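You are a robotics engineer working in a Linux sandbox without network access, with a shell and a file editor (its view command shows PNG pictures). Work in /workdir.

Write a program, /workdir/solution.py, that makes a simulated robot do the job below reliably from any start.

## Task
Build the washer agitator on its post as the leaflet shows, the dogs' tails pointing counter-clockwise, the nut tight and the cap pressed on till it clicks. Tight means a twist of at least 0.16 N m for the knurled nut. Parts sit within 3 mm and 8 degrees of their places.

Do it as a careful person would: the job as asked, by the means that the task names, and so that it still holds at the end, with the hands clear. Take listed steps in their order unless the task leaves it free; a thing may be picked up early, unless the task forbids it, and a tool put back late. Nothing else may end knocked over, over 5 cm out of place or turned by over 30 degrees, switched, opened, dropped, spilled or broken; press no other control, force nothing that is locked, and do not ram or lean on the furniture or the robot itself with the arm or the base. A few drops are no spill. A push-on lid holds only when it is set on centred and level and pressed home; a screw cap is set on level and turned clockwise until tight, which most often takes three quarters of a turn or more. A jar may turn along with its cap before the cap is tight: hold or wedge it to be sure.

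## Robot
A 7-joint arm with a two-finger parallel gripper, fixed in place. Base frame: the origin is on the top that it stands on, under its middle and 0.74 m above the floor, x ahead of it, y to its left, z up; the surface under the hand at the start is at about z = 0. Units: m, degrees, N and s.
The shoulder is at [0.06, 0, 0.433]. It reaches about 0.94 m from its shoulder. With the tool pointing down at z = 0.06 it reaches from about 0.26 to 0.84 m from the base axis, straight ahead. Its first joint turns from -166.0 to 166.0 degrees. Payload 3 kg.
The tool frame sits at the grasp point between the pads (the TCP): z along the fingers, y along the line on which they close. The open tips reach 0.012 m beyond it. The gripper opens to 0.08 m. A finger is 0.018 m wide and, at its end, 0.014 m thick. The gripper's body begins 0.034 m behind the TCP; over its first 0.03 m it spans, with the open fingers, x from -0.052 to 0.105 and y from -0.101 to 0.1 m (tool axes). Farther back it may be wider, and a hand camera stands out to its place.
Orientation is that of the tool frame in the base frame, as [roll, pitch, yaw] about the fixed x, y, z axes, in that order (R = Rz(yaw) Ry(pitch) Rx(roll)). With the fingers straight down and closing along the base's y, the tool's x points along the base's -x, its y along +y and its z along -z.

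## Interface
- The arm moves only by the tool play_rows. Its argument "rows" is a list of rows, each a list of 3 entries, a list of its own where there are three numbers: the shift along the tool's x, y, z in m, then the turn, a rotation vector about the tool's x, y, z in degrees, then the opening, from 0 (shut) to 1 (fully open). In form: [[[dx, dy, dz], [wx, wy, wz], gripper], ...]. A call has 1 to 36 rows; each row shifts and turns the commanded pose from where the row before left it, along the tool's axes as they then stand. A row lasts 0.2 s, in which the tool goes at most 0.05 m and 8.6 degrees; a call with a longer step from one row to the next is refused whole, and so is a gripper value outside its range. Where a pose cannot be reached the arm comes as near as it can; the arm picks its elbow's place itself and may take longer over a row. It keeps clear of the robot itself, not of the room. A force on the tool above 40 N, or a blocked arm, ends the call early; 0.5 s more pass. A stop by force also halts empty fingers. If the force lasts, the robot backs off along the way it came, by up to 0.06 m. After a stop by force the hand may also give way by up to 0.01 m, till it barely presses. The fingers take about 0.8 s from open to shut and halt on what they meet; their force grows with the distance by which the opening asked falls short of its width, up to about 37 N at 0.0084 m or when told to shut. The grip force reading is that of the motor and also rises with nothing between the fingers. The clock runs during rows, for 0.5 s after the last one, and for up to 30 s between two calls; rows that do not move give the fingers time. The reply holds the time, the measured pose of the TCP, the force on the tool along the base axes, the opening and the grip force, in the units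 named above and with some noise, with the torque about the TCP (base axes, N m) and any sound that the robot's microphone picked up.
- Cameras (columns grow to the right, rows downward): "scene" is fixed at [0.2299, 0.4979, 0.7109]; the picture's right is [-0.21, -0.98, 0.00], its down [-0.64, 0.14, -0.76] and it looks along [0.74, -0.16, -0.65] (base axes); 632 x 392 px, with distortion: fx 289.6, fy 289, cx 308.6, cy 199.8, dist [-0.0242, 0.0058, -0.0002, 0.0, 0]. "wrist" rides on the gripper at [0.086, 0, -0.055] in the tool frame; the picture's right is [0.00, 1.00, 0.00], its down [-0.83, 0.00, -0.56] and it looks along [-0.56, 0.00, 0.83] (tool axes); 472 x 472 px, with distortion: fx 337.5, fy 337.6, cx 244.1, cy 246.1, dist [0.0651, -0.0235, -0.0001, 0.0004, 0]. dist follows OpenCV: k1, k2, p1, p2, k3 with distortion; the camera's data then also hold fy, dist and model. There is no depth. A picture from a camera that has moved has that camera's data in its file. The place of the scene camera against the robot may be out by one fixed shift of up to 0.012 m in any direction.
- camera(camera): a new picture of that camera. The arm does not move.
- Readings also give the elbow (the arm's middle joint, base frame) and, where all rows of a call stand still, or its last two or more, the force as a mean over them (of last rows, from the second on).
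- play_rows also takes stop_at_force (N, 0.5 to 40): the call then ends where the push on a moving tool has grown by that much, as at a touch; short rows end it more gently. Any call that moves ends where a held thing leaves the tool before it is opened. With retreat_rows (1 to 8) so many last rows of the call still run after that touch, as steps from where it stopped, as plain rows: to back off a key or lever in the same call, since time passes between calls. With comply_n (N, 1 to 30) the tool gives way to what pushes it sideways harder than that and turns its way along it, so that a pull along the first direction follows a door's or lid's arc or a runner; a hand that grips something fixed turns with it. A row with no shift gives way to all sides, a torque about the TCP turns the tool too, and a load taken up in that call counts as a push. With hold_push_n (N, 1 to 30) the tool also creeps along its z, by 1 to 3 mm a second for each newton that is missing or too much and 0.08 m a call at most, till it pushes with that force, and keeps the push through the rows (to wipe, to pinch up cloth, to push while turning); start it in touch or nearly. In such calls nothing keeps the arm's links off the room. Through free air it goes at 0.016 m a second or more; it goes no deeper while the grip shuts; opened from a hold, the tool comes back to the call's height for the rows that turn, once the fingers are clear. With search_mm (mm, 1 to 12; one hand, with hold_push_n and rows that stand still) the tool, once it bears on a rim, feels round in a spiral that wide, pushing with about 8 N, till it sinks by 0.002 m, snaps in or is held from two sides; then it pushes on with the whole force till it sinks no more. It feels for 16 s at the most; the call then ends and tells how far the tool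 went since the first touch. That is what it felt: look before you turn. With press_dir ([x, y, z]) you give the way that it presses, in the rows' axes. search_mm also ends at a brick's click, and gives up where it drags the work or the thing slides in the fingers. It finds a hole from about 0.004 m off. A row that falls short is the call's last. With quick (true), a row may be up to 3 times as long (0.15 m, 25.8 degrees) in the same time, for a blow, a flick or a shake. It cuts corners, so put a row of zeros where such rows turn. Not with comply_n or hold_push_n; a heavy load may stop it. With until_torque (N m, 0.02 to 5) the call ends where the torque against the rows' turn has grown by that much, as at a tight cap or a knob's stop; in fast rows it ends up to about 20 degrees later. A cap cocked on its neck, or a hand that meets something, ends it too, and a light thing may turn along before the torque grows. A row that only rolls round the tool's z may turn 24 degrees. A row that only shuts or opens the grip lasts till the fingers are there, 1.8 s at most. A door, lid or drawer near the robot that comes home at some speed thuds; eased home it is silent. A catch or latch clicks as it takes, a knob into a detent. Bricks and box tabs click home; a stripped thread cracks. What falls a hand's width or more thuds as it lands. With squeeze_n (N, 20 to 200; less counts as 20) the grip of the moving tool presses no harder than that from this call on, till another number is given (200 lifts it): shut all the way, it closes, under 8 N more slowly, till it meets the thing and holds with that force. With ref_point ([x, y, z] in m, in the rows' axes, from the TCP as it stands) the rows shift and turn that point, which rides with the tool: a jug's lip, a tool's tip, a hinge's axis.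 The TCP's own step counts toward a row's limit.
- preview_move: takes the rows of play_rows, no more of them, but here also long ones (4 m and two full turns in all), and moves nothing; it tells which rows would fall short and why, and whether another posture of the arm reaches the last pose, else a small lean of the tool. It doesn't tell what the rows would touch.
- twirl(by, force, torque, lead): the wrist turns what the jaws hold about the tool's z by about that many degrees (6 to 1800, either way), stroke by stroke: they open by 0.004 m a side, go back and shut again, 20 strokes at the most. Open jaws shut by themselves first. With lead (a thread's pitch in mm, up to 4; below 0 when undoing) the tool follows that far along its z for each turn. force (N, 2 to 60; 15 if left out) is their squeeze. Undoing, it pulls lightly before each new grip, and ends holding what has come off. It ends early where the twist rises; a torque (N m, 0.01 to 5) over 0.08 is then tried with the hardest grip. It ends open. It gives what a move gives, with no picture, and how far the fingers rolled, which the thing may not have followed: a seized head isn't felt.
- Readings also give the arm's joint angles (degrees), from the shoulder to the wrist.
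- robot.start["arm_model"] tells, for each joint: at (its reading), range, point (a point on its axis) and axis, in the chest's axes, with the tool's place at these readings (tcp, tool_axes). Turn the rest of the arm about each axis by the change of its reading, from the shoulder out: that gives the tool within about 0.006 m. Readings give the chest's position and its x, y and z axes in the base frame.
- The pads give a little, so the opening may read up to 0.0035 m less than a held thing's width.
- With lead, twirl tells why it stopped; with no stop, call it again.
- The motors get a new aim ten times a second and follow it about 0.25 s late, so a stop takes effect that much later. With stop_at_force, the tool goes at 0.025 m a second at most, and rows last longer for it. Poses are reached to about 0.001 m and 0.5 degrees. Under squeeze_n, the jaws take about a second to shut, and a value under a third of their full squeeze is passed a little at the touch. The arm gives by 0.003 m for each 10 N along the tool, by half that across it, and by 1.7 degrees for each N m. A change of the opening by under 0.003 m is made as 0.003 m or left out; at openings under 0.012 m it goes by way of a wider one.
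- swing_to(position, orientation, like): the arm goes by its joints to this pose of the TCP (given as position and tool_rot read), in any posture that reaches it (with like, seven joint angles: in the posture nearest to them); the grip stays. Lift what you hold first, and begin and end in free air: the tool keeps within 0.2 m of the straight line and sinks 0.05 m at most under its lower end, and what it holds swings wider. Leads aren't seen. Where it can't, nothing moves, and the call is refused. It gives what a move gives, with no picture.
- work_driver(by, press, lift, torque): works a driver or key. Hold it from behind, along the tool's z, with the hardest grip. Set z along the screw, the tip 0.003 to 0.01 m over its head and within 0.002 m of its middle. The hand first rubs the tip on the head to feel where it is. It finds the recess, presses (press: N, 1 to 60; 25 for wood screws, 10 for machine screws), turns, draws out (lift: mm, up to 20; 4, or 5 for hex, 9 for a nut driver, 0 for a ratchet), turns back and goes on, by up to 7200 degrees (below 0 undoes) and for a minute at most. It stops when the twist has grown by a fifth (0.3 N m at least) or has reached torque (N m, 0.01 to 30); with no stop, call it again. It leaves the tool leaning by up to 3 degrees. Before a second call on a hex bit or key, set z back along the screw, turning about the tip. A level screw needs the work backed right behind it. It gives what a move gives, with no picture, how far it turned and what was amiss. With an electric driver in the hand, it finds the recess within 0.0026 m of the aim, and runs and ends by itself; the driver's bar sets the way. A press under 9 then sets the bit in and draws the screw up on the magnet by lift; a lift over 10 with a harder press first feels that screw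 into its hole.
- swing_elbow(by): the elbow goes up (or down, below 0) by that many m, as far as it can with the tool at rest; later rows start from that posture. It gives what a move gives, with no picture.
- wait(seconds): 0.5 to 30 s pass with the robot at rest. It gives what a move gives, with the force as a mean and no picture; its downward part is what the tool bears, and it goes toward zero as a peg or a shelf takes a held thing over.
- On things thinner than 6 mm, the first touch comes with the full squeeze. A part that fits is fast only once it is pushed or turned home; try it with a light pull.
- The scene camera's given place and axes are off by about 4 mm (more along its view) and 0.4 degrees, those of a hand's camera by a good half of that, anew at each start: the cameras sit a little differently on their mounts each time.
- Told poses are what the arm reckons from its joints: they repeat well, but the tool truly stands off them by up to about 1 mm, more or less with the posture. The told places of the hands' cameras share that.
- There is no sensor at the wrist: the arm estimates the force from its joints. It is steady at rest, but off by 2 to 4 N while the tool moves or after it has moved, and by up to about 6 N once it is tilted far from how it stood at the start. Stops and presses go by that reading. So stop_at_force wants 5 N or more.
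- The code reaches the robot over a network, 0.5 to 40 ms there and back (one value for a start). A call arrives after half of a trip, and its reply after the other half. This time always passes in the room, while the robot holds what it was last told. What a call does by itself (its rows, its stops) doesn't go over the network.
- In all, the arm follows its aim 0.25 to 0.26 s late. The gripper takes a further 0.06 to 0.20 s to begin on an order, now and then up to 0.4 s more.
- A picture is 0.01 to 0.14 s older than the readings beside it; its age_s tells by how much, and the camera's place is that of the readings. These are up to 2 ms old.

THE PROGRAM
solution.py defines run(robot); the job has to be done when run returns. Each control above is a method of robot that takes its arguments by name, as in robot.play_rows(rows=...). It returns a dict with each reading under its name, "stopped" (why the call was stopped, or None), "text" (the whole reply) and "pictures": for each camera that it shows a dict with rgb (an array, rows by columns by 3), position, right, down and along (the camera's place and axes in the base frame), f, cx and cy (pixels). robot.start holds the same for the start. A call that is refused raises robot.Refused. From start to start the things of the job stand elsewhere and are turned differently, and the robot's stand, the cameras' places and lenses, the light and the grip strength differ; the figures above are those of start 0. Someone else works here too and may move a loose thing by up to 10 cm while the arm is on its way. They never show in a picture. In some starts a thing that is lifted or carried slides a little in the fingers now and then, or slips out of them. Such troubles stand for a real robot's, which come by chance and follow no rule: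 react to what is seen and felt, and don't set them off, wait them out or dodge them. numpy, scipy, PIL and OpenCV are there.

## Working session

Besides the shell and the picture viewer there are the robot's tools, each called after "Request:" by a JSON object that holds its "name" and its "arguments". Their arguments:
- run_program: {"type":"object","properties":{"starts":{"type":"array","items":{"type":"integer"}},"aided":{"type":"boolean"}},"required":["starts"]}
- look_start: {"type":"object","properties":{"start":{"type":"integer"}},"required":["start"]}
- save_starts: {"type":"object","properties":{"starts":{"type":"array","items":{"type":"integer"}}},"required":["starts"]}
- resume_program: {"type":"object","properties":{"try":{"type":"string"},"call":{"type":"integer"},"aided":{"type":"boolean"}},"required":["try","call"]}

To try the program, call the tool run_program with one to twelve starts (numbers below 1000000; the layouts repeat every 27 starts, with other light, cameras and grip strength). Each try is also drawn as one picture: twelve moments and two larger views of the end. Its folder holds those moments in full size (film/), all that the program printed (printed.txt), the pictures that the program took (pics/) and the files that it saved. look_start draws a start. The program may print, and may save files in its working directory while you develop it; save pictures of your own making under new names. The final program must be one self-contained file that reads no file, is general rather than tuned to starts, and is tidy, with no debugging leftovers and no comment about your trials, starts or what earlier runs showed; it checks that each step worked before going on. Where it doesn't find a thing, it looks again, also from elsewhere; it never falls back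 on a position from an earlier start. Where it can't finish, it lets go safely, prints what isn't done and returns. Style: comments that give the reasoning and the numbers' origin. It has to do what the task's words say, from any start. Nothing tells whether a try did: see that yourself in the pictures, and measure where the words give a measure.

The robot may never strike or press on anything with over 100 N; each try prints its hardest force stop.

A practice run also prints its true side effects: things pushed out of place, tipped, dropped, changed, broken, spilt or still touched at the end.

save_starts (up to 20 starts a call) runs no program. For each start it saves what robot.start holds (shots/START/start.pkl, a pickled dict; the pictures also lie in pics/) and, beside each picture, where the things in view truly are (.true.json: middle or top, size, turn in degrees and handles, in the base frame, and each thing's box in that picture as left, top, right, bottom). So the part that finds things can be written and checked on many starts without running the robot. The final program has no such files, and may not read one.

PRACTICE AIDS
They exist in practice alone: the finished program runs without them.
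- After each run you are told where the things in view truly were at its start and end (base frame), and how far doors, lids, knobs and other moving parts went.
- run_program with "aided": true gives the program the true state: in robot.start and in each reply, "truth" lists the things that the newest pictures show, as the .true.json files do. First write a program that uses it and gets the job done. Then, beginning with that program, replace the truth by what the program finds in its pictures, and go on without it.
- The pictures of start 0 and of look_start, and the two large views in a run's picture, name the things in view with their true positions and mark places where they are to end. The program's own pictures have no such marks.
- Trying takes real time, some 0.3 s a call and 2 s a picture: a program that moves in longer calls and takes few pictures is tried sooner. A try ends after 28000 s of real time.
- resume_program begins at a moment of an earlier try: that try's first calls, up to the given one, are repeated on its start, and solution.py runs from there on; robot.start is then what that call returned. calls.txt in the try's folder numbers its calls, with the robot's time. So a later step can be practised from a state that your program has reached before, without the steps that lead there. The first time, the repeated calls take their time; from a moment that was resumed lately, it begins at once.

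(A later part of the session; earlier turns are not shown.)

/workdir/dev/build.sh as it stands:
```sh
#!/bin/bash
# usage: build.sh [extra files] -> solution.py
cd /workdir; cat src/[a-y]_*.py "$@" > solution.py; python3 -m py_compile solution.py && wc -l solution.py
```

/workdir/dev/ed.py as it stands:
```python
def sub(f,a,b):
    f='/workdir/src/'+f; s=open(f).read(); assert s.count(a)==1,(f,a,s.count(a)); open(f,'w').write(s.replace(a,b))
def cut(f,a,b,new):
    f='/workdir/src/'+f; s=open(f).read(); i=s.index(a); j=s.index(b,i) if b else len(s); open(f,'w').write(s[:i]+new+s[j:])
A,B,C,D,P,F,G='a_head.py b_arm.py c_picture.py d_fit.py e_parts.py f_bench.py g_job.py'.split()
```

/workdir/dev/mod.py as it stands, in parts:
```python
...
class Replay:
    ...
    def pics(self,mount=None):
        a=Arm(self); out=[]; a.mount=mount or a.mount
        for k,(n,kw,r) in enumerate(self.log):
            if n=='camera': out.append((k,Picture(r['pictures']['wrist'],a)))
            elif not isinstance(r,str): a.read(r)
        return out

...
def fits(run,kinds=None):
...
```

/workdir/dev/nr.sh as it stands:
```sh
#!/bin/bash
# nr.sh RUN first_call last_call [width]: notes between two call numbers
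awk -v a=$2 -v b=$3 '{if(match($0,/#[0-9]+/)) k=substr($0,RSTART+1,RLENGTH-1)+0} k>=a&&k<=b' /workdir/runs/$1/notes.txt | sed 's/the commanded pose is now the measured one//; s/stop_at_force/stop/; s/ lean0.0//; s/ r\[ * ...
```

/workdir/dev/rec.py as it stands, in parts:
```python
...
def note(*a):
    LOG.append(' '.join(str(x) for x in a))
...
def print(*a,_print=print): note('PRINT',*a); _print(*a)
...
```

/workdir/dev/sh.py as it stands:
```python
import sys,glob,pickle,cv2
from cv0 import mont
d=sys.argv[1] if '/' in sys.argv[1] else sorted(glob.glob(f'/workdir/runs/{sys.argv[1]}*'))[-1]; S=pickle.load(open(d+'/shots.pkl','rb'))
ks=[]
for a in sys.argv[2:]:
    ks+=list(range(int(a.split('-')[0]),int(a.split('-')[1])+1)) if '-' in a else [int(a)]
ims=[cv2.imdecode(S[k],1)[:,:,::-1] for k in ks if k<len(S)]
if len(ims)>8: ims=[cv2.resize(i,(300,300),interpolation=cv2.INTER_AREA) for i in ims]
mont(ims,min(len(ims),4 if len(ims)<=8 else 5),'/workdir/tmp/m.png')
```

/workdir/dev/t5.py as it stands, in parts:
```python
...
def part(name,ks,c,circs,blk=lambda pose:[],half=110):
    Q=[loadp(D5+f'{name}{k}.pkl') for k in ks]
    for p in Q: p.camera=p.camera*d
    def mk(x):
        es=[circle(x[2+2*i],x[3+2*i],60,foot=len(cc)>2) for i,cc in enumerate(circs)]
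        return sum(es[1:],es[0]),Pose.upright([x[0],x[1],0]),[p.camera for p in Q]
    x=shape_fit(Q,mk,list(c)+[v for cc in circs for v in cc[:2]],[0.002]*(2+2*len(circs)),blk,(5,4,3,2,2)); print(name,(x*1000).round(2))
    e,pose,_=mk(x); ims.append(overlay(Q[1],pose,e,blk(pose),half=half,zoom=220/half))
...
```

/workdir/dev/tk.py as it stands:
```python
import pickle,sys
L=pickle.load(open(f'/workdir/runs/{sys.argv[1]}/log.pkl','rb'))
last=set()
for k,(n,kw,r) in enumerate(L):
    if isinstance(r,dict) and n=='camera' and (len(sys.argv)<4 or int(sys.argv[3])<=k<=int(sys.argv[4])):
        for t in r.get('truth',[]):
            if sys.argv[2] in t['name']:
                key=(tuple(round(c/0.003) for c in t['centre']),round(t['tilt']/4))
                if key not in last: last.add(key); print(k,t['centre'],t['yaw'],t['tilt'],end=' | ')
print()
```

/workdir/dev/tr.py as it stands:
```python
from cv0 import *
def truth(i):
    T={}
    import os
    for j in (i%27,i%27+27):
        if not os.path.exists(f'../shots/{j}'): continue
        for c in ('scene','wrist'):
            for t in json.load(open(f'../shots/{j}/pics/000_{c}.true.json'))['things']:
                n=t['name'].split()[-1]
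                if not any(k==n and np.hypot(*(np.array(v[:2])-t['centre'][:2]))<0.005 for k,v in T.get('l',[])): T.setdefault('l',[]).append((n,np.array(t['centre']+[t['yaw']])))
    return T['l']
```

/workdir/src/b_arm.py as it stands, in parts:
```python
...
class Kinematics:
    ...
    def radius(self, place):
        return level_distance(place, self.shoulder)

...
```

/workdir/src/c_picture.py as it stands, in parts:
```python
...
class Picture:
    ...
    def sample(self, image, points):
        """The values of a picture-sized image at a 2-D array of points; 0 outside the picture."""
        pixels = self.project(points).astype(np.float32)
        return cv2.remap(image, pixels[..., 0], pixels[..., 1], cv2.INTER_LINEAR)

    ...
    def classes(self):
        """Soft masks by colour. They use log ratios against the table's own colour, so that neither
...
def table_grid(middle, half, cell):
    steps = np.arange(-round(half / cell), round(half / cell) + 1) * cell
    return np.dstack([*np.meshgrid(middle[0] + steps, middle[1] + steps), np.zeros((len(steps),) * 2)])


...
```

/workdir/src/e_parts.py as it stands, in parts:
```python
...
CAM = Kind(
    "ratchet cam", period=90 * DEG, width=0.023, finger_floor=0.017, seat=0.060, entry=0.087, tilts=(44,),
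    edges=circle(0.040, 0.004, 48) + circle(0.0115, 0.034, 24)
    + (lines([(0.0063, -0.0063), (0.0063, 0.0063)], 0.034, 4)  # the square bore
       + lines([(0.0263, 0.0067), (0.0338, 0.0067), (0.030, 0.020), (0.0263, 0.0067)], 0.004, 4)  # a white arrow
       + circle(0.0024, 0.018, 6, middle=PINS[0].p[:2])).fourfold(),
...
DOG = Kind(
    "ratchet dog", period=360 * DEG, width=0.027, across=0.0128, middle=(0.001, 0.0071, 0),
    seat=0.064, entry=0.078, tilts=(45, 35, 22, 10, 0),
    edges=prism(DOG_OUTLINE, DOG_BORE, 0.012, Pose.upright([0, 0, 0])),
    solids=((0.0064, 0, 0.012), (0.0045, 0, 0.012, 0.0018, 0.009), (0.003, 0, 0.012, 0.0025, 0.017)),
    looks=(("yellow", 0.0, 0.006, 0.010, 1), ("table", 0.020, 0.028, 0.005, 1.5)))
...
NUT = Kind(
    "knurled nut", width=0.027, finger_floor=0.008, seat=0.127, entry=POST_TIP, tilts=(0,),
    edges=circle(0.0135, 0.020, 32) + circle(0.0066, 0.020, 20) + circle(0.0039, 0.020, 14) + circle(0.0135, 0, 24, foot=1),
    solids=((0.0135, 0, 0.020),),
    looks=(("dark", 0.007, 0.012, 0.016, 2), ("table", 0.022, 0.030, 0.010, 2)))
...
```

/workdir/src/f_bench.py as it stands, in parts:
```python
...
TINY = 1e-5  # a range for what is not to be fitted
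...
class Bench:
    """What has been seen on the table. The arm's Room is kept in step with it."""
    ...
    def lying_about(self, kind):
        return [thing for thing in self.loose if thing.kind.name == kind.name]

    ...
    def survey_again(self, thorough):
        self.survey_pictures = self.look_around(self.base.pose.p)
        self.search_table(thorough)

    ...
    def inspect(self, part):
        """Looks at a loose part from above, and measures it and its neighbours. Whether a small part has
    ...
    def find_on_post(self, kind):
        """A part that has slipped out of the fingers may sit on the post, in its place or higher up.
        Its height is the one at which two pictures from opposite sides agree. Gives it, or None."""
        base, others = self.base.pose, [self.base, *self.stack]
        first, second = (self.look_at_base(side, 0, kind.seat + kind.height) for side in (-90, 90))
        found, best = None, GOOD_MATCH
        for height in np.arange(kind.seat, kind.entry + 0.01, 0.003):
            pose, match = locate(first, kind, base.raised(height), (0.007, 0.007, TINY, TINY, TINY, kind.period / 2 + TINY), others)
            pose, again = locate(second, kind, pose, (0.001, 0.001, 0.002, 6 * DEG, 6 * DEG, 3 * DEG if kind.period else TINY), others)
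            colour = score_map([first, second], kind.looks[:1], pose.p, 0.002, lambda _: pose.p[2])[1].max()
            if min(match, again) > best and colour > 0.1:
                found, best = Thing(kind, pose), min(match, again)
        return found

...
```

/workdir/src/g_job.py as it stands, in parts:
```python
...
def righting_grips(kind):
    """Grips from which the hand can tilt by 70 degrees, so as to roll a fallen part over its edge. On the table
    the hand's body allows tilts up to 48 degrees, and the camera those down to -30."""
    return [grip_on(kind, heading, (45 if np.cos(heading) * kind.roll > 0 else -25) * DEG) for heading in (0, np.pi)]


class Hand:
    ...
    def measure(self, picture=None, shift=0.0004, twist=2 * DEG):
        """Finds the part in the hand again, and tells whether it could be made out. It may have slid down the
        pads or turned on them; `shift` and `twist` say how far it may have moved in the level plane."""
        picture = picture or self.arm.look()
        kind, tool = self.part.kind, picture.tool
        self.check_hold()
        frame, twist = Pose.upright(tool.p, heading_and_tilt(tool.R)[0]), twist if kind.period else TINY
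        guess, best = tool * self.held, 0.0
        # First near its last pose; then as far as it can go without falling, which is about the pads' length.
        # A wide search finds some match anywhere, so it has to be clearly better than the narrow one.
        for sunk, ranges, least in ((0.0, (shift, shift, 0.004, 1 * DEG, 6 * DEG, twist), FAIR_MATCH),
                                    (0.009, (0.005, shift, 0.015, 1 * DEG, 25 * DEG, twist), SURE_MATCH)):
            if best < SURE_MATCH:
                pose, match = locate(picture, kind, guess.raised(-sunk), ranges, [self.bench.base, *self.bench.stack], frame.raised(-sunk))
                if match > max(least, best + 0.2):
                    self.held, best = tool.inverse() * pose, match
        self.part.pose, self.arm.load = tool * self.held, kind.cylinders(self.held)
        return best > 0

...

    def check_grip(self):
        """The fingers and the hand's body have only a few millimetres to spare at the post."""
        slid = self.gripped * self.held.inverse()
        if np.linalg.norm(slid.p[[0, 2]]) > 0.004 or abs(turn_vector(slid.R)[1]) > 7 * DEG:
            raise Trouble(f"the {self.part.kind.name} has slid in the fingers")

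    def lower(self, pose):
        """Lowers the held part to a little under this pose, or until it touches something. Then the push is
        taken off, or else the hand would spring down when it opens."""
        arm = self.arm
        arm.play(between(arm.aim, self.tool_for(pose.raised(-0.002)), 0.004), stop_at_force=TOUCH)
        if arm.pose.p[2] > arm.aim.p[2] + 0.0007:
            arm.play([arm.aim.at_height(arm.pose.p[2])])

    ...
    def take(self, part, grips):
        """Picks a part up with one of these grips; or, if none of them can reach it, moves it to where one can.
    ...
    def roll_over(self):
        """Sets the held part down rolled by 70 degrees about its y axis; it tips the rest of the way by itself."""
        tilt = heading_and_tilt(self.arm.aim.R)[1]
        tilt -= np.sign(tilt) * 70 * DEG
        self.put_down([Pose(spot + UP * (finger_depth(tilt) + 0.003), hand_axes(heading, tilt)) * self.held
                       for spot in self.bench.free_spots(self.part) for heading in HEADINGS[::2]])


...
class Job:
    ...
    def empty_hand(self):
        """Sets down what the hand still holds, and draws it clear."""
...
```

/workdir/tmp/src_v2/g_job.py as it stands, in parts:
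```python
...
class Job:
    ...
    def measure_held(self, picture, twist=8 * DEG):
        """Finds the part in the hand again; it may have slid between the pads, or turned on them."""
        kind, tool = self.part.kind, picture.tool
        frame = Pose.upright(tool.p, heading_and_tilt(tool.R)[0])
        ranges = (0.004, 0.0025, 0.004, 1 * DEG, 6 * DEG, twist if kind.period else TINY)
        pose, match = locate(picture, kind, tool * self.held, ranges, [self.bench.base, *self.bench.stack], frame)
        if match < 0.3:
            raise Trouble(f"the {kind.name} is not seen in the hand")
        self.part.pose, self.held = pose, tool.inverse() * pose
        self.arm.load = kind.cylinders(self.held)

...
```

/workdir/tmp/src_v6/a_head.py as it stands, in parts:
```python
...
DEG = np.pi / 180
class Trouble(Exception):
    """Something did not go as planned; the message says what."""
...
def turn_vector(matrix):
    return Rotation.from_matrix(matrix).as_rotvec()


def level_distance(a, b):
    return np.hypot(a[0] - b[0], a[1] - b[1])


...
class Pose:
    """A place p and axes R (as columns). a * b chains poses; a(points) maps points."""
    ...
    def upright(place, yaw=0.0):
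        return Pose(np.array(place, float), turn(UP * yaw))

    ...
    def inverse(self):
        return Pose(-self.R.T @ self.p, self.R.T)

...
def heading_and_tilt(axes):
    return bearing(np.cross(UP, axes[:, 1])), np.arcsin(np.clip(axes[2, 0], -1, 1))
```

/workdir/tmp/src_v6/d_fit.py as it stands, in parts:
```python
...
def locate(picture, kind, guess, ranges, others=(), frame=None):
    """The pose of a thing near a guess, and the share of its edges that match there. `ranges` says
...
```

```bash
cd /workdir/dev; python3 tk.py 030_start22 ring 36 60; cd ..; dev/nr.sh 030_start22 45 52 150 | grep -v "m0.[012]"; cd dev; python3 tk.py 030_start18 cam 72 82;  python3 sh.py 030_start18 17 18 19; dev=1; cd ..; dev/nr.sh 030_start21 78 92 150 | grep -v "m0.[012]\|swing"
```

```text
38 [0.682, 0.377, 0.046] 118.0 0 | 46 [0.432, 0.262, 0.055] 13.0 0 | 
  #45 swing 0  t75.0 p[453.9 223.7 197.0] F[1.2, 0.0, 1.2] o80.1 g0.0 [27, 11, 3, 146, -1, 22, -90] 
  #47 swing 0  t80.0 p[399.3 291.5 196.6] F[0.9, 0.3, 1.4] o80.1 g0.1 [43, 11, -2, 147, 1, 22, 85] 
 L9 #48 g ring m0.75 p[431.9 262.1 50.3] yaw45.0 d[0.9 -0.1 -0.0]
 L10 #48 g ring m0.72 p[431.8 262.2 49.4] yaw45.0 lean1.8 d[0.0 0.1 -0.8] r[ 1.8 -0.1 -0. ]
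 L11 #48 g ring m0.55 p[432.1 260.7 53.3] yaw45.0 d[0.1 -1.3 -0.0]
 L13 #48 g ring m0.48 p[433.5 259.4 56.3] yaw45.0 d[0.1 -3.2 -0.0]
 L15 #48 g ring m0.41 p[432.9 256.5 59.3] yaw45.0 d[-2.3 -4.8 -0.0]
 L17 #48 g ring m0.35 p[433.3 255.6 62.3] yaw45.0 d[-2.7 -5.7 -0.0]
  #49 swing 0  t85.6 p[463.3 231.6 197.1] F[1.1, 0.9, 1.6] o80.1 g0.0 [28, 12, 2, 144, -1, 23, -105] 
  #51 swing 0  t91.3 p[407.8 298.8 196.9] F[0.2, 0.0, 1.5] o80.1 g0.1 [45, 12, -4, 145, 2, 23, 99] 
74 [0.838, 0.041, 0.058] -15.0 0 | 79 [0.49, 0.03, 0.174] 87.0 1 | 
 L19 #78 et cam m0.61 p[439.1 80.0 157.9] yaw0.1 lean0.2 d[0.1 -0.1 -4.2] r[-0.2  0.   0. ]
 L20 #78 base m0.93 p[439.6 79.2 0.4] yaw-0.2 d[-0.0 -0.3 -0.0] r[-0.  -0.  -0.1]
  #79 play_ 3  t122.3 p[441.4 78.3 199.3] F[0.2, 0.7, 1.4] o21.7 g28.5  
  #80 play_ 18 {'stop': 8} t126.5 p[441.4 78.3 128.7] F[2.4, 2.0, 2.8] o21.7 g28.2  
 L21 #81 et cam m0.63 p[439.8 79.2 91.1] yaw-0.1 lean0.2 d[0.0 -0.0 -0.1] r[-0.  -0.  -0.2]
 L22 #81 base m0.91 p[439.8 79.4 0.7] yaw-0.1 d[0.2 -0.0 0.3]
  #82 play_ 3  t127.6 p[441.4 78.3 128.6] F[2.4, 2.0, 2.8] o21.7 g27.4  
  #83 play_ 9 {'stop': 6} t130.2 p[441.3 78.6 98.3] F[1.0, 2.8, 3.1] o21.7 g28.0  stopped in row 9: TOUCH
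 L23 #84 et cam m0.65 p[439.8 79.4 60.8] yaw-0.1 lean0.1 d[-0.1 0.1 0.1] r[0.1 0.1 0. ]
true_up 
  #85 play_ 1  t131.1 p[441.3 78.6 98.3] F[0.8, 2.5, 2.5] o31.8 g0.1  
  #86 play_ 8  t133.3 p[488.0 65.7 149.4] F[-0.3, 1.3, 2.2] o31.8 g0.1  
  #87 play_ 1  t134.4 p[487.9 65.7 149.3] F[-0.4, 1.2, 2.2] o80.0 g0.1  
 L24 #88 et cam m0.89 p[439.8 79.3 60.5] yaw-3.2 d[0.0 -0.1 -0.2] r[-0.   0.  -3.1]
install ratchet dog  
inspect ratchet dog
```

View /workdir/tmp/m.png

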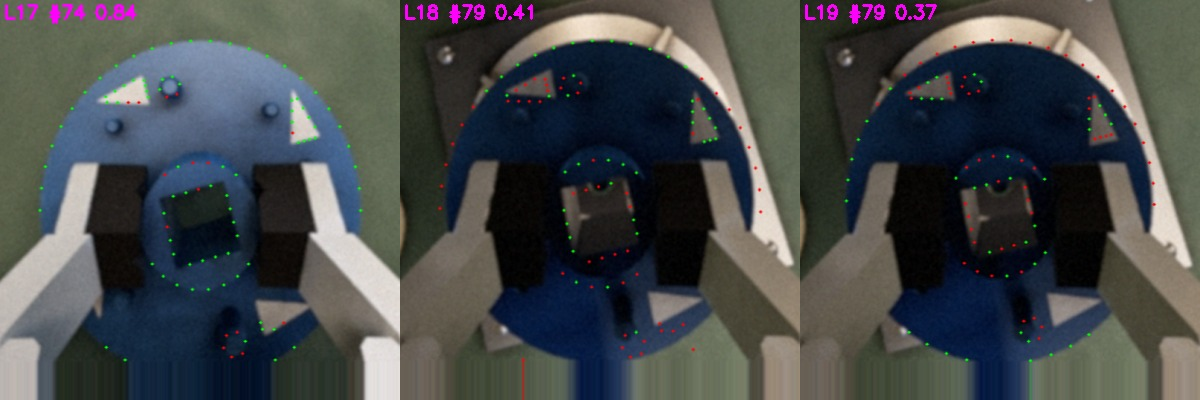

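```bash
cd /workdir; for r in runs/02[6-9]* runs/030*; do grep -B2 "TROUBLE in [a-z_]*: the .* slid" $r/notes.txt | grep " L[0-9]" | sed "s|^|${r#runs/} |" | cut -c1-150; done; cd dev; python3 - <<'E'
from mod import *
import glob
for d in sorted(glob.glob('/workdir/runs/02[89]*')+glob.glob('/workdir/runs/030*')):
    F=pickle.load(open(d+'/fits.pkl','rb'))
    for i,f in enumerate(F):
        if f['who']=='measure':
            g,p,fr=Pose(*f['guess']),Pose(*f['pose']),Pose(*f['frame'])
            dd=(p.p-g.p)@fr.R*1000; rr=turn_vector(p.R@g.R.T)@fr.R/DEG
            if f['ranges'][2]<0.01 and (np.abs(dd).max()>2.2 or f['match']<0.45 or abs(rr[1])>3.5): print(d[-11:],i,f['kind'][-6:],round(f['match'],2),'z%.0f'%(p.p[2]*1000),dd.round(1),rr.round(1))
E
```

```text
029_start18  L8 #38 g ring m0.40 p[489.3 29.6 161.7] yaw-30.0 lean2.3 d[0.8 0.1 0.1] r[ 0.  -2.3  0. ]
029_start18  L9 #38 g ring m0.74 p[491.9 29.7 156.7] yaw-30.6 lean13.1 d[-1.8 -0.0 4.1] r[-0.  13.1  0. ]
029_start19  L90 #213 et dog m0.71 p[462.1 129.8 160.1] yaw179.6 lean0.9 d[0.4 -0.1 -2.2] r[-0.  -0.9 -0.3]
030_start16  L122 #312 ed nut m0.82 p[308.2 179.8 46.8] yaw-0.0 lean0.2 d[0.7 0.5 -4.3] r[ 0.1  0.2 -0. ]
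030_start18  L166 #396 cap m0.57 p[490.6 30.0 162.1] yaw-14.8 lean1.8 d[-0.7 -0.0 -0.0] r[-0.   1.8  0. ]
030_start18  L167 #396 cap m0.93 p[490.7 30.0 150.0] yaw-14.8 lean0.8 d[-0.8 -0.0 -3.1] r[-0.   0.8  0. ]
030_start21  L50 #140 et dog m0.88 p[439.4 108.0 81.2] yaw88.8 lean0.5 d[-0.0 -0.2 -0.3] r[-0.1  0.3 -0.5]
028_start11 53 et dog 0.34 z64 [ 0.2 -0.  -0.1] [-0.  -0.8 -0.1]
028_start14 93 et dog 0.24 z65 [-0.2 -0.  -0.1] [-0.   0.7 -0.1]
/028_start9 80 et dog 0.36 z64 [ 0.1 -0.  -0.1] [-0.1 -0.3 -0.2]
/028_start9 91 et dog 0.88 z44 [ 3.   0.5 -1. ] [-0.1 -0.6 19.3]
/028_start9 101 et dog 0.38 z64 [-0.  -0.  -0.1] [-0.   0.2 -0.2]
029_start15 58 et dog 0.32 z63 [ 0.2  0.  -0. ] [-0.  -0.7 -0.1]
029_start16 72 et dog 0.41 z63 [ 0.3  0.  -0.3] [-0.  -0.7 -0.3]
029_start17 32 et dog 0.43 z82 [ 0.  0. -0.] [ 0.  -0.2  0.1]
029_start17 35 et dog 0.43 z64 [ 0.4  0.  -0.1] [ 0.  -1.5  0.2]
029_start18 8 g ring 0.4 z162 [0.8 0.1 0.1] [ 0.  -2.3  0. ]
029_start18 67 et cam 0.63 z160 [-0.4  0.1 -2.2] [0.1 0.7 0. ]
029_start18 84 et dog 0.38 z64 [0.6 0.  1.2] [ 0.  -2.   0.2]
029_start18 99 et dog 0.38 z82 [-0.2  0.  -0.3] [0.1 0.6 0.3]
029_start18 102 et dog 0.24 z63 [ 0.3  0.  -0.4] [ 0.  -1.2  0. ]
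029_start18 116 et dog 0.38 z82 [ 0.1  0.  -0.4] [-0.  -0.2  0. ]
029_start18 119 et dog 0.32 z64 [-0.3  0.  -0.6] [0.  0.9 0.1]
029_start18 141 et dog 0.25 z64 [-0.  -0.  -0.1] [-0.   0.2 -0.1]
029_start19 36 et dog 0.29 z64 [ 0.2 -0.  -0.3] [-0.  -0.9 -0.1]
029_start19 90 et dog 0.71 z160 [ 0.4 -0.1 -2.2] [-0.  -0.9 -0.3]
029_start20 57 et dog 0.39 z83 [0.1 0.  0.2] [ 0.  -0.3  0.1]
029_start20 60 et dog 0.15 z64 [ 0.1  0.  -0.2] [-0.  -0.5  0. ]
029_start20 100 et dog 0.27 z64 [ 0.1 -0.  -0.2] [-0.  -0.3 -0. ]
030_start16 72 et dog 0.0 z62 [0. 0. 0.] [0. 0. 0.]
030_start16 89 et dog 0.0 z63 [0. 0. 0.] [0. 0. 0.]
030_start16 122 ed nut 0.82 z47 [ 0.7  0.5 -4.3] [ 0.1  0.2 -0. ]
030_start18 18 et cam 0.41 z162 [-0.5 -0.  -0.6] [-0.1  1.  -0.5]
030_start18 68 et dog 0.0 z64 [0. 0. 0.] [0. 0. 0.]
030_start18 83 et dog 0.4 z83 [-0.1  0.   0. ] [ 0.   0.2 -0. ]
030_start18 86 et dog 0.0 z61 [0. 0. 0.] [0. 0. 0.]
030_start18 103 et dog 0.44 z64 [0.8 0.  0.9] [ 0.  -2.6  0.1]
030_start18 183 cap 0.96 z51 [-2.4  0.5 -0.8] [-0.  -0.6  0. ]
030_start21 19 et cam 0.61 z158 [ 0.1 -0.1 -4.2] [-0.2  0.   0. ]
030_start21 48 et dog 0.79 z159 [ 0.1  0.  -3.2] [ 0.   0.3 -0.8]
030_start21 76 et dog 0.27 z66 [ 0.2 -0.  -0.1] [-0.  -0.7 -0.1]
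030_start21 110 et dog 0.0 z64 [0. 0. 0.] [0. 0. 0.]
030_start22 46 et dog 0.35 z64 [ 0.1 -0.  -0.1] [-0.  -0.2 -0. ]
```

```bash
cd /workdir/dev; cat > e42.py <<'E'
from ed import *
sub(G,'''        frame, twist = Pose.upright(tool.p, heading_and_tilt(tool.R)[0]), twist if kind.period else TINY
''','''        frame = Pose.upright(tool.p, heading_and_tilt(tool.R)[0])
        twist = 8 * DEG if kind is CAM else twist if kind.period else TINY  # the cam turns easily on its round hub
''')
cut(G,'''    def check_grip(self):''','''    def lower(''','''    def check_grip(self):
        """A part may slide by half of what the pads covered. Across, and in their tilt, the fingers and
        the hand's body have only a few millimetres to spare at the post."""
        kind, now, then = self.part.kind, self.held.inverse(), self.gripped.inverse()
        covered = kind.height - kind.finger_floor - 0.002
        if (abs(now.p[2] - then.p[2]) > covered / 2 or level_distance(now.p, then.p) > 0.004
                or abs(turn_vector(then.R.T @ now.R)[1]) > 7 * DEG):
            raise Trouble(f"the {kind.name} has slid in the fingers")

''')
sub(F,"colour > 0.1:","colour > 0.3:")
E
python3 e42.py; cat > t35.py <<'E'
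from mod import *
import time
for run,ids in (('030_start18',(18,19)),('030_start21',(19,21,23)),('029_start18',(67,))):
    F={f['i']:f for f in fits(run,['ratchet cam'])}
    for i in ids:
        f=F[i]; r=list(f['ranges']); r[5]=8*DEG; t=time.time()
        pose,m=locate(f['picture'],CAM,f['guess'],r,f['others'],f['frame'])
        print(run,i,round(m,2),(pose.p*1000).round(1),round(pose.yaw/DEG,1),[(x['centre'],x['yaw']) for x in f['truth'] if 'cam' in x['name']],round(time.time()-t,2))
E
python3 t35.py
```

```text
030_start18 18 0.5 [490.1  30.2 158.2] 86.8 [([0.49, 0.03, 0.174], 87.0)] 0.03
030_start18 19 0.67 [489.8  30.1 155.9] 87.1 [([0.49, 0.03, 0.174], 87.0)] 0.13
030_start21 19 0.76 [439.2  80.  157.8] -3.2 [([0.439, 0.08, 0.174], 177.0)] 0.02
030_start21 21 0.86 [439.9  79.2  90.9] -3.1 [([0.44, 0.079, 0.108], 177.0)] 0.03
030_start21 23 0.93 [439.9  79.4  60.6] -3.2 [([0.44, 0.08, 0.077], 177.0)] 0.03
029_start18 67 0.65 [490.2  30.  160.3] 90.1 [([0.49, 0.03, 0.179], 90.0)] 0.03
```

```bash
cd /workdir; cat > dev/x_roll.py <<'E'

_sv=Bench.survey
JOB=[]
_ji=Job.__init__
def ji(self,robot): _ji(self,robot); JOB.append(self)
Job.__init__=ji
def tip(job,part,way=None):
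    for _ in range(3):
        job.bench.inspect(part)
        k=replace(part.kind,roll=way or -part.kind.roll)
        if job.hand.take(part,righting_grips(k)):
            job.hand.roll_over(); return
def sv(self):
    _sv(self); job=JOB[0]
    dogs=sorted(self.lying_about(DOG),key=lambda t:job.arm.kinematics.radius(t.pose.p))
    for args in ((dogs[0],1),(dogs[1],-1),(dogs[2],1),(dogs[2],None),(self.lying_about(NUT)[0],1)):
        try: tip(job,*args)
        except Trouble as t: print('setup',t); job.empty_hand()
    note('SETUP DONE'); self.survey_again(False)
Bench.survey=sv
E
dev/build.sh dev/rec.py dev/x_roll.py
```

```text
1860 solution.py
```

Request:
{"name": "run_program", "arguments": {"starts": [23,24], "aided": true}}

```text
start 23: the program ran to its end; ended at 877 s after 591 calls; force stops 0; side effects: none; picture: runs/031_start23/film.png
truly, at the start (base frame, m): bearing ring middle [0.478, 0.448, 0.005], turned 105.0 degrees; ratchet cam middle [0.485, 0.703, 0.017], turned 135.0 degrees; ratchet dog middle [0.243, 0.659, 0.006], turned 97.0 degrees; ratchet dog middle [0.426, 0.377, 0.006], turned 170.0 degrees; ratchet dog middle [0.519, 0.612, 0.006], turned 118.0 degrees; ratchet dog middle [0.431, 0.555, 0.006], turned -11.0 degrees; dog keeper middle [0.635, 0.505, 0.008], turned 134.0 degrees; spiral auger middle [0.197, 0.266, 0.041], turned 44.0 degrees; knurled nut middle [0.095, 0.457, 0.01], turned 31.0 degrees; agitator cap middle [0.162, 0.567, 0.016], turned -101.0 degrees
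truly, at the end (base frame, m): ratchet cam middle [0.29, 0.473, 0.077], turned -45.0 degrees; ratchet dog middle [-0.13, 0.363, 0.004], turned 110.0 degrees; ratchet dog middle [-0.112, 0.354, 0.006], turned -94.0 degrees; ratchet dog middle [0.266, 0.488, 0.07], turned 135.0 degrees; ratchet dog middle [0.306, 0.499, 0.07], turned 45.0 degrees; dog keeper middle [0.635, 0.505, 0.008], turned 134.0 degrees; spiral auger middle [0.197, 0.266, 0.041], turned 44.0 degrees; knurled nut middle [0.042, 0.431, 0.01], turned 126.0 degrees; agitator cap middle [0.162, 0.567, 0.016], turned -101.0 degrees
setup swing_to was refused (it found no way there; nothing moved)
setup swing_to was refused (it found no way there; nothing moved)
setup the ratchet dog is not where it was
setup swing_to was refused (it found no way there; nothing moved)
setup a move was cut short (out of reach)
Fitting the ratchet dog: a move was cut short (stopped in row 7: the force on the tool changed by as much as was asked; the commanded pose now lies on the row's line, as far along as the tool got).
Fitting the ratchet dog: swing_to was refused (it found no way there; nothing moved).
Fitting the ratchet dog: swing_to was refused (it found no way there; nothing moved).
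Fitting the ratchet dog: swing_to was refused (it found no way there; nothing moved).
Fitting the ratchet dog: swing_to was refused (it found no way there; nothing moved).
Fitting the ratchet dog: the ratchet dog is not where it was.
Fitting the ratchet dog: swing_to was refused (it found no way there; nothing moved).
Fitting the ratchet dog: swing_to was refused (it found no way there; nothing moved).
Fitting the ratchet dog: swing_to was refused (it found no way there; nothing moved).
Fitting the ratchet dog: swing_to was refused (it found no way there; nothing moved).
Stopped: fitting the ratchet dog failed 8 times. Not done: ratchet dog, ratchet dog, dog keeper, spiral auger, knurled nut, cap.
calls 592 real 539 cpu 148

start 24: the program ran to its end; ended at 1112 s after 662 calls; force stops 0; side effects: agitator dog on the floor; agitator dog on the floor; agitator nut on the floor; picture: runs/031_start24/film.png
truly, at the start (base frame, m): bearing ring middle [0.566, 0.269, 0.005], turned 37.0 degrees; ratchet cam middle [0.687, -0.021, 0.017], turned 86.0 degrees; ratchet dog middle [0.474, 0.128, 0.006], turned 91.0 degrees; ratchet dog middle [0.722, -0.104, 0.006], turned 49.0 degrees; ratchet dog middle [0.587, 0.171, 0.006], turned -7.0 degrees; ratchet dog middle [0.799, -0.08, 0.006], turned 173.0 degrees; dog keeper middle [0.883, 0.162, 0.008], turned 4.0 degrees; spiral auger middle [0.268, -0.05, 0.041], turned -8.0 degrees; knurled nut middle [0.381, -0.126, 0.01], turned -128.0 degrees; agitator cap middle [0.344, 0.17, 0.016], turned -33.0 degrees
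truly, at the end (base frame, m): ratchet cam middle [0.489, 0.03, 0.077], turned -1.0 degrees; ratchet dog middle [0.485, 0.064, 0.07], turned 35.0 degrees; ratchet dog middle [0.517, 0.037, 0.07], turned 0.0 degrees; dog keeper middle [0.883, 0.162, 0.008], turned 4.0 degrees; spiral auger middle [0.268, -0.05, 0.041], turned -8.0 degrees; agitator cap middle [0.344, 0.17, 0.016], turned -33.0 degrees; leaflet middle [0.535, -0.281, 0.133], turned -176.0 degrees
setup the ratchet dog is not where it was
setup the ratchet dog is not where it was
setup the knurled nut is not where it was
Fitting the ratchet dog: the ratchet dog is not where it was.
Fitting the ratchet dog: the ratchet dog is not where it was.
Fitting the ratchet dog: the ratchet dog is not where it was.
Fitting the ratchet dog: the ratchet dog is not where it was.
Fitting the ratchet dog: the fingers did not close on the ratchet dog.
Fitting the ratchet dog: the ratchet dog is not where it was.
Fitting the ratchet dog: there is no way to grip the ratchet dog.
Fitting the ratchet dog: there is no way to grip the ratchet dog.
Fitting the ratchet dog: there is no way to grip the ratchet dog.
Fitting the ratchet dog: there is no way to grip the ratchet dog.
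Fitting the ratchet dog: the ratchet dog is not where it was.
Fitting the ratchet dog: the ratchet dog is not where it was.
Fitting the ratchet dog: the ratchet dog is not where it was.
Stopped: fitting the ratchet dog failed 8 times. Not done: ratchet dog, ratchet dog, dog keeper, spiral auger, knurled nut, cap.
calls 663 real 713 cpu 240
```

```bash
cd /workdir; dev/nr.sh 031_start24 21 62 170; cd dev; python3 tk.py 031_start24 "t dog" 20 110 | cut -c1-1500;  python3 tk.py 031_start24 "nut" 20 140 | cut -c1-600
```

```text
  #21 swing 0  t34.0 p[490.3 -36.4 220.4] F[3.4, 0.4, -3.3] o79.9 g0.0 [-16, 13, -3, 139, 52, 58, 32] 
  #22 swing 0  t34.9 p[490.5 -35.5 178.6] F[0.2, -1.0, -1.3] o79.9 g0.0 [-16, 20, -2, 137, 55, 55, 27] 
  parts cap[345 169]  dog[800 -80]  dog[724 -106]  dog[474 130]  cam[685 -21] eper[884 162]  dog[588 172] uger[288 -46] ring[564 267]  nut[384 -122]
inspect ratchet dog
  #24 swing 0  t40.6 p[490.1 -35.3 220.0] F[1.5, 1.3, -2.2] o79.9 g0.1 [-15, 13, -3, 139, 52, 58, 31] 
  #25 swing 0  t42.5 p[509.7 139.6 219.9] F[-0.1, 1.4, 1.0] o79.9 g0.1 [16, 25, 1, 116, 1, 73, 1] 
  #26 swing 0  t43.4 p[509.1 139.3 174.6] F[0.1, 3.3, 2.0] o79.9 g0.0 [16, 30, 1, 116, 1, 68, 1] 
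 L3 #27 et dog m1.00 p[481.3 127.5 0.5] yaw91.6 d[3.1 -1.0 0.0] r[0.  0.  1.6] postures 1.00 0.64 0.72 0.89
 L4 #27 et dog m1.00 p[586.0 163.9 0.5] yaw-7.4 d[-1.7 -1.3 -0.0] r[ 0.  -0.  -7.4]
  #28 swing 0  t47.4 p[473.4 134.9 77.7] F[0.7, 2.2, -1.0] o79.9 g0.0 [25, 31, -3, 144, 19, 6, 93] 
 L5 #29 et dog m1.00 p[481.4 127.7 0.5] yaw91.4 d[1.5 0.9 -0.0] r[0.  0.  1.4] postures 1.00 0.50 0.52 0.82
relocate ratchet dog 
pick ratchet dog 
  grip cost 2.5 heading -89 tilt 41
  #30 play_ 1  t54.7 p[473.5 135.1 77.7] F[0.6, 1.9, -0.8] o44.9 g0.1  
  #31 swing 0  t58.1 p[473.3 174.0 70.3] F[-0.2, 0.1, 1.4] o44.9 g0.0 [32, 39, 1, 124, -46, 52, -18] 
 L6 #32 et dog m1.00 p[481.5 127.2 0.5] yaw91.3 d[-0.5 -0.1 0.0] r[ 0.  -0.  -0.1]
  #33 play_ 6  t59.9 p[474.1 151.1 44.0] F[-1.0, 0.9, -0.2] o44.9 g0.1  
  #34 play_ 10 {'stop': 8} t62.5 p[474.2 127.8 17.3] F[0.2, 1.6, 2.0] o44.9 g0.0  
 L7 #35 et dog m1.00 p[481.1 127.6 0.5] yaw91.2 d[0.4 0.3 0.0] r[-0.  -0.  -0.1]
  #36 play_ 1  t64.2 p[474.1 127.9 17.1] F[-0.3, 1.5, 2.1] o25.5 g41.5  
  #37 play_ 7  t66.2 p[473.9 153.9 59.3] F[-0.2, 0.1, -0.3] o25.5 g41.9  
 L8 #38 et dog m0.91 p[480.9 154.0 41.6] yaw91.6 lean0.4 d[-0.5 0.1 -0.9] r[0.  0.8 0.4]
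put_down 
  #39 swing 0  t68.4 p[265.4 413.7 57.6] F[0.6, -0.3, -1.6] o25.5 g42.0 [72, 41, 1, 125, -63, 47, -19] 
  #40 play_ 11 {'stop': 6} t71.2 p[266.2 413.6 16.3] F[0.0, -0.5, -2.1] o25.5 g42.4  
  #41 play_ 1  t72.1 p[266.2 413.6 16.3] F[0.0, -0.5, -2.1] o35.4 g0.1  heard: thud
  #42 play_ 8  t74.2 p[225.9 437.0 68.9] F[1.9, -0.6, -1.2] o35.4 g0.1  heard: thud
  #43 play_ 1  t75.4 p[225.9 437.0 68.8] F[2.0, -0.8, -1.2] o79.9 g0.1  
inspect ratchet dog
  #44 swing 0  t77.5 p[278.9 454.8 174.4] F[-0.2, 2.5, 0.2] o79.9 g0.1 [65, 34, 1, 108, -6, 71, -5] 
 L9 #45 et dog m0.72 p[272.5 421.0 0.5] yaw89.5 d[-0.3 4.9 -0.0] r[-0.   0.  -0.5] postures 0.56 0.65 0.72 0.61
  #46 swing 0  t80.5 p[265.9 414.3 77.8] F[0.9, 0.4, 0.6] o79.9 g0.1 [64, 33, 0, 139, -1, 8, -26] 
 L10 #47 et dog m0.72 p[239.5 448.5 0.5] yaw-110.9 d[-2.1 6.2 0.0] r[ -0.    0.  -20.9] postures 0.66 0.65 0.55 0.72
pick ratchet dog 
  grip cost 0.3 heading 69 tilt -25
  #48 play_ 1  t84.5 p[265.9 414.3 77.7] F[1.0, 0.6, 0.5] o44.9 g0.1  
  #49 swing 0  t88.9 p[257.2 474.7 80.9] F[-0.6, 1.6, 2.0] o44.9 g0.0 [64, 42, 4, 110, -4, 52, -179] 
 L11 #50 et dog m0.27 p[243.3 450.7 0.5] yaw-106.2 d[-3.5 2.8 -0.0] r[-0.  -0.   4.7]
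TROUBLE in pick: the ratchet dog is not where it was
PRINT setup the ratchet dog is not where it was
empty_hand
  #51 play_ 8  t91.1 p[267.7 502.1 144.2] F[1.5, 1.1, -0.6] o44.9 g0.1  
  #52 play_ 1  t92.2 p[267.7 502.1 144.1] F[1.4, 1.0, -0.7] o79.9 g0.0  
  #53 play_ 1  t93.0 p[267.7 502.1 144.1] F[1.4, 0.9, -0.5] o79.9 g0.3  
inspect ratchet dog
  #54 swing 0  t97.9 p[618.3 181.6 175.0] F[0.5, 3.3, 0.8] o79.9 g0.1 [20, 47, 0, 85, -6, 82, -7] 
 L12 #55 et dog m1.00 p[585.9 163.5 0.5] yaw-6.6 d[-2.1 -3.6 0.0] r[ 0.  -0.  -6.6] postures 1.00 0.63 0.61 0.89
 L13 #55 g ring m0.93 p[566.2 268.6 0.5] yaw0.0 d[-0.2 1.7 -0.0]
  #56 swing 0  t101.0 p[580.6 169.7 78.5] F[1.8, 0.5, -0.5] o79.9 g0.0 [19, 39, -1, 123, 2, 18, 17] 
 L14 #57 et dog m1.00 p[585.1 163.9 0.5] yaw-7.0 d[-3.5 -3.0 -0.0] r[-0. -0. -7.] postures 1.00 0.48 0.50 0.85
pick ratchet dog 
  grip cost 0.3 heading -7 tilt -25
  #58 play_ 1  t105.3 p[580.5 169.9 78.3] F[2.0, 0.5, -0.3] o44.9 g0.0  
  #59 swing 0  t110.5 p[616.3 167.4 81.0] F[-0.3, 1.7, 1.7] o44.9 g0.1 [12, 50, 2, 96, 8, 58, -164] 
 L15 #60 et dog m0.98 p[586.2 163.3 0.5] yaw-7.3 d[1.2 -0.4 -0.0] r[ 0.   0.  -0.3]
  #61 play_ 6  t112.3 p[602.6 168.2 48.9] F[1.5, 0.7, 1.6] o44.9 g0.0  
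  #62 play_ 10 {'stop': 8} t114.8 p[588.0 170.0 16.6] F[1.1, 2.5, 0.3] o44.9 g0.1  
23 [0.474, 0.128, 0.006] 91.0 0 | 23 [0.722, -0.104, 0.006] 49.0 0 | 23 [0.587, 0.171, 0.006] -7.0 0 | 23 [0.799, -0.08, 0.006] 173.0 0 | 38 [0.474, 0.154, 0.048] 91.0 0 | 45 [0.267, 0.415, -0.734] 147.0 0 | 66 [0.604, 0.169, 0.055] -7.0 0 | 73 [0.116, 0.761, -0.734] 30.0 0 | 84 [0.722, -0.103, 0.058] 49.0 0 | 94 [0.693, 0.146, 0.006] 120.0 0 | 105 [0.701, 0.132, 0.055] 120.0 0 | 
23 [0.381, -0.126, 0.01] -128.0 0 | 
```

View /workdir/runs/031_start24/film.png

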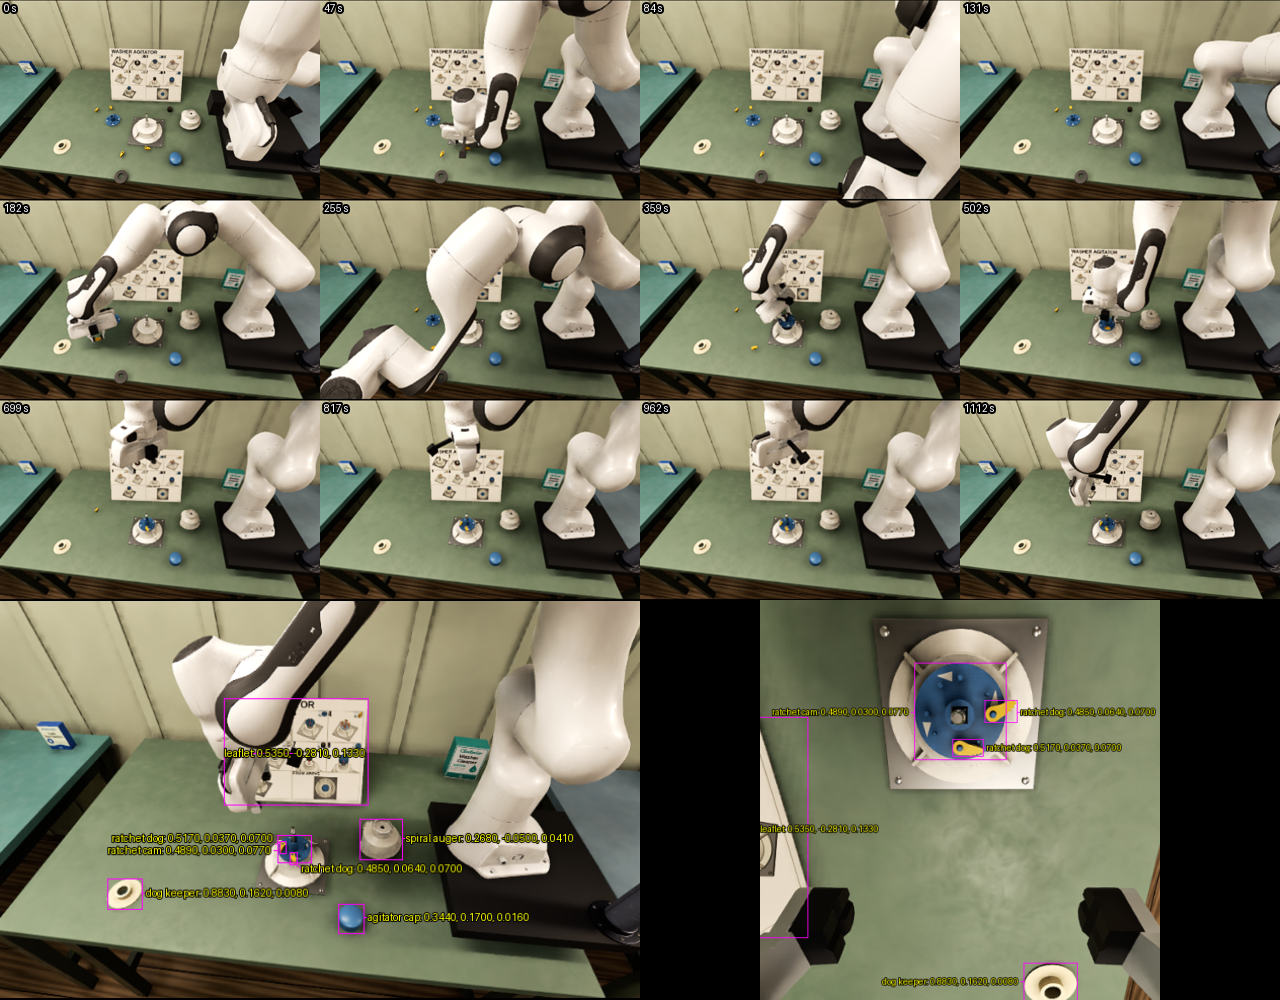

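```bash
cd /workdir/dev; cat > t36.py <<'E'
from mod import *
import sys
ims=[]
for run in sys.argv[1:]:
    r=Replay(run); P=[p for k,p in r.pics() if k<24][:10]
    T=[t for t in r.start['truth']] if 'truth' in r.start else []
    b=[l for l in open(r.dir+'/notes.txt') if ' base m' in l][0].split('p[')[1].split()[:2]; base=np.array([float(b[0]),float(b[1]),0])/1000
    pl=table_grid(base,0.6,0.003)
    U=np.array([p.sample(p.usable,pl) for p in P]); C=np.array([p.sample(p.classes['table'],pl) for p in P]); Y=np.array([p.sample(p.classes['yellow'],pl) for p in P])
    RGB=np.array([p.sample(p.rgb,pl) for p in P[:6]]); w=U[:6,...,None]
    rgb=(RGB*w).sum(0)/(w.sum(0)+1e-3)
    mx=(U*C).max(0); mean=(U*C).sum(0)/(U.sum(0)+0.01); y=(U*Y).sum(0)/(U.sum(0)+0.01)
    ims.append(np.hstack([rgb,np.dstack([mx]*3)*255,np.dstack([np.maximum(mean,y),np.maximum(mean,y),mean])*255])[::-1])
cv2.imwrite('../tmp/m.png',np.vstack(ims).astype(np.uint8)[:,:,::-1])
E
python3 t36.py 031_start24 031_start23 029_start18
```

```text
(no output)
```

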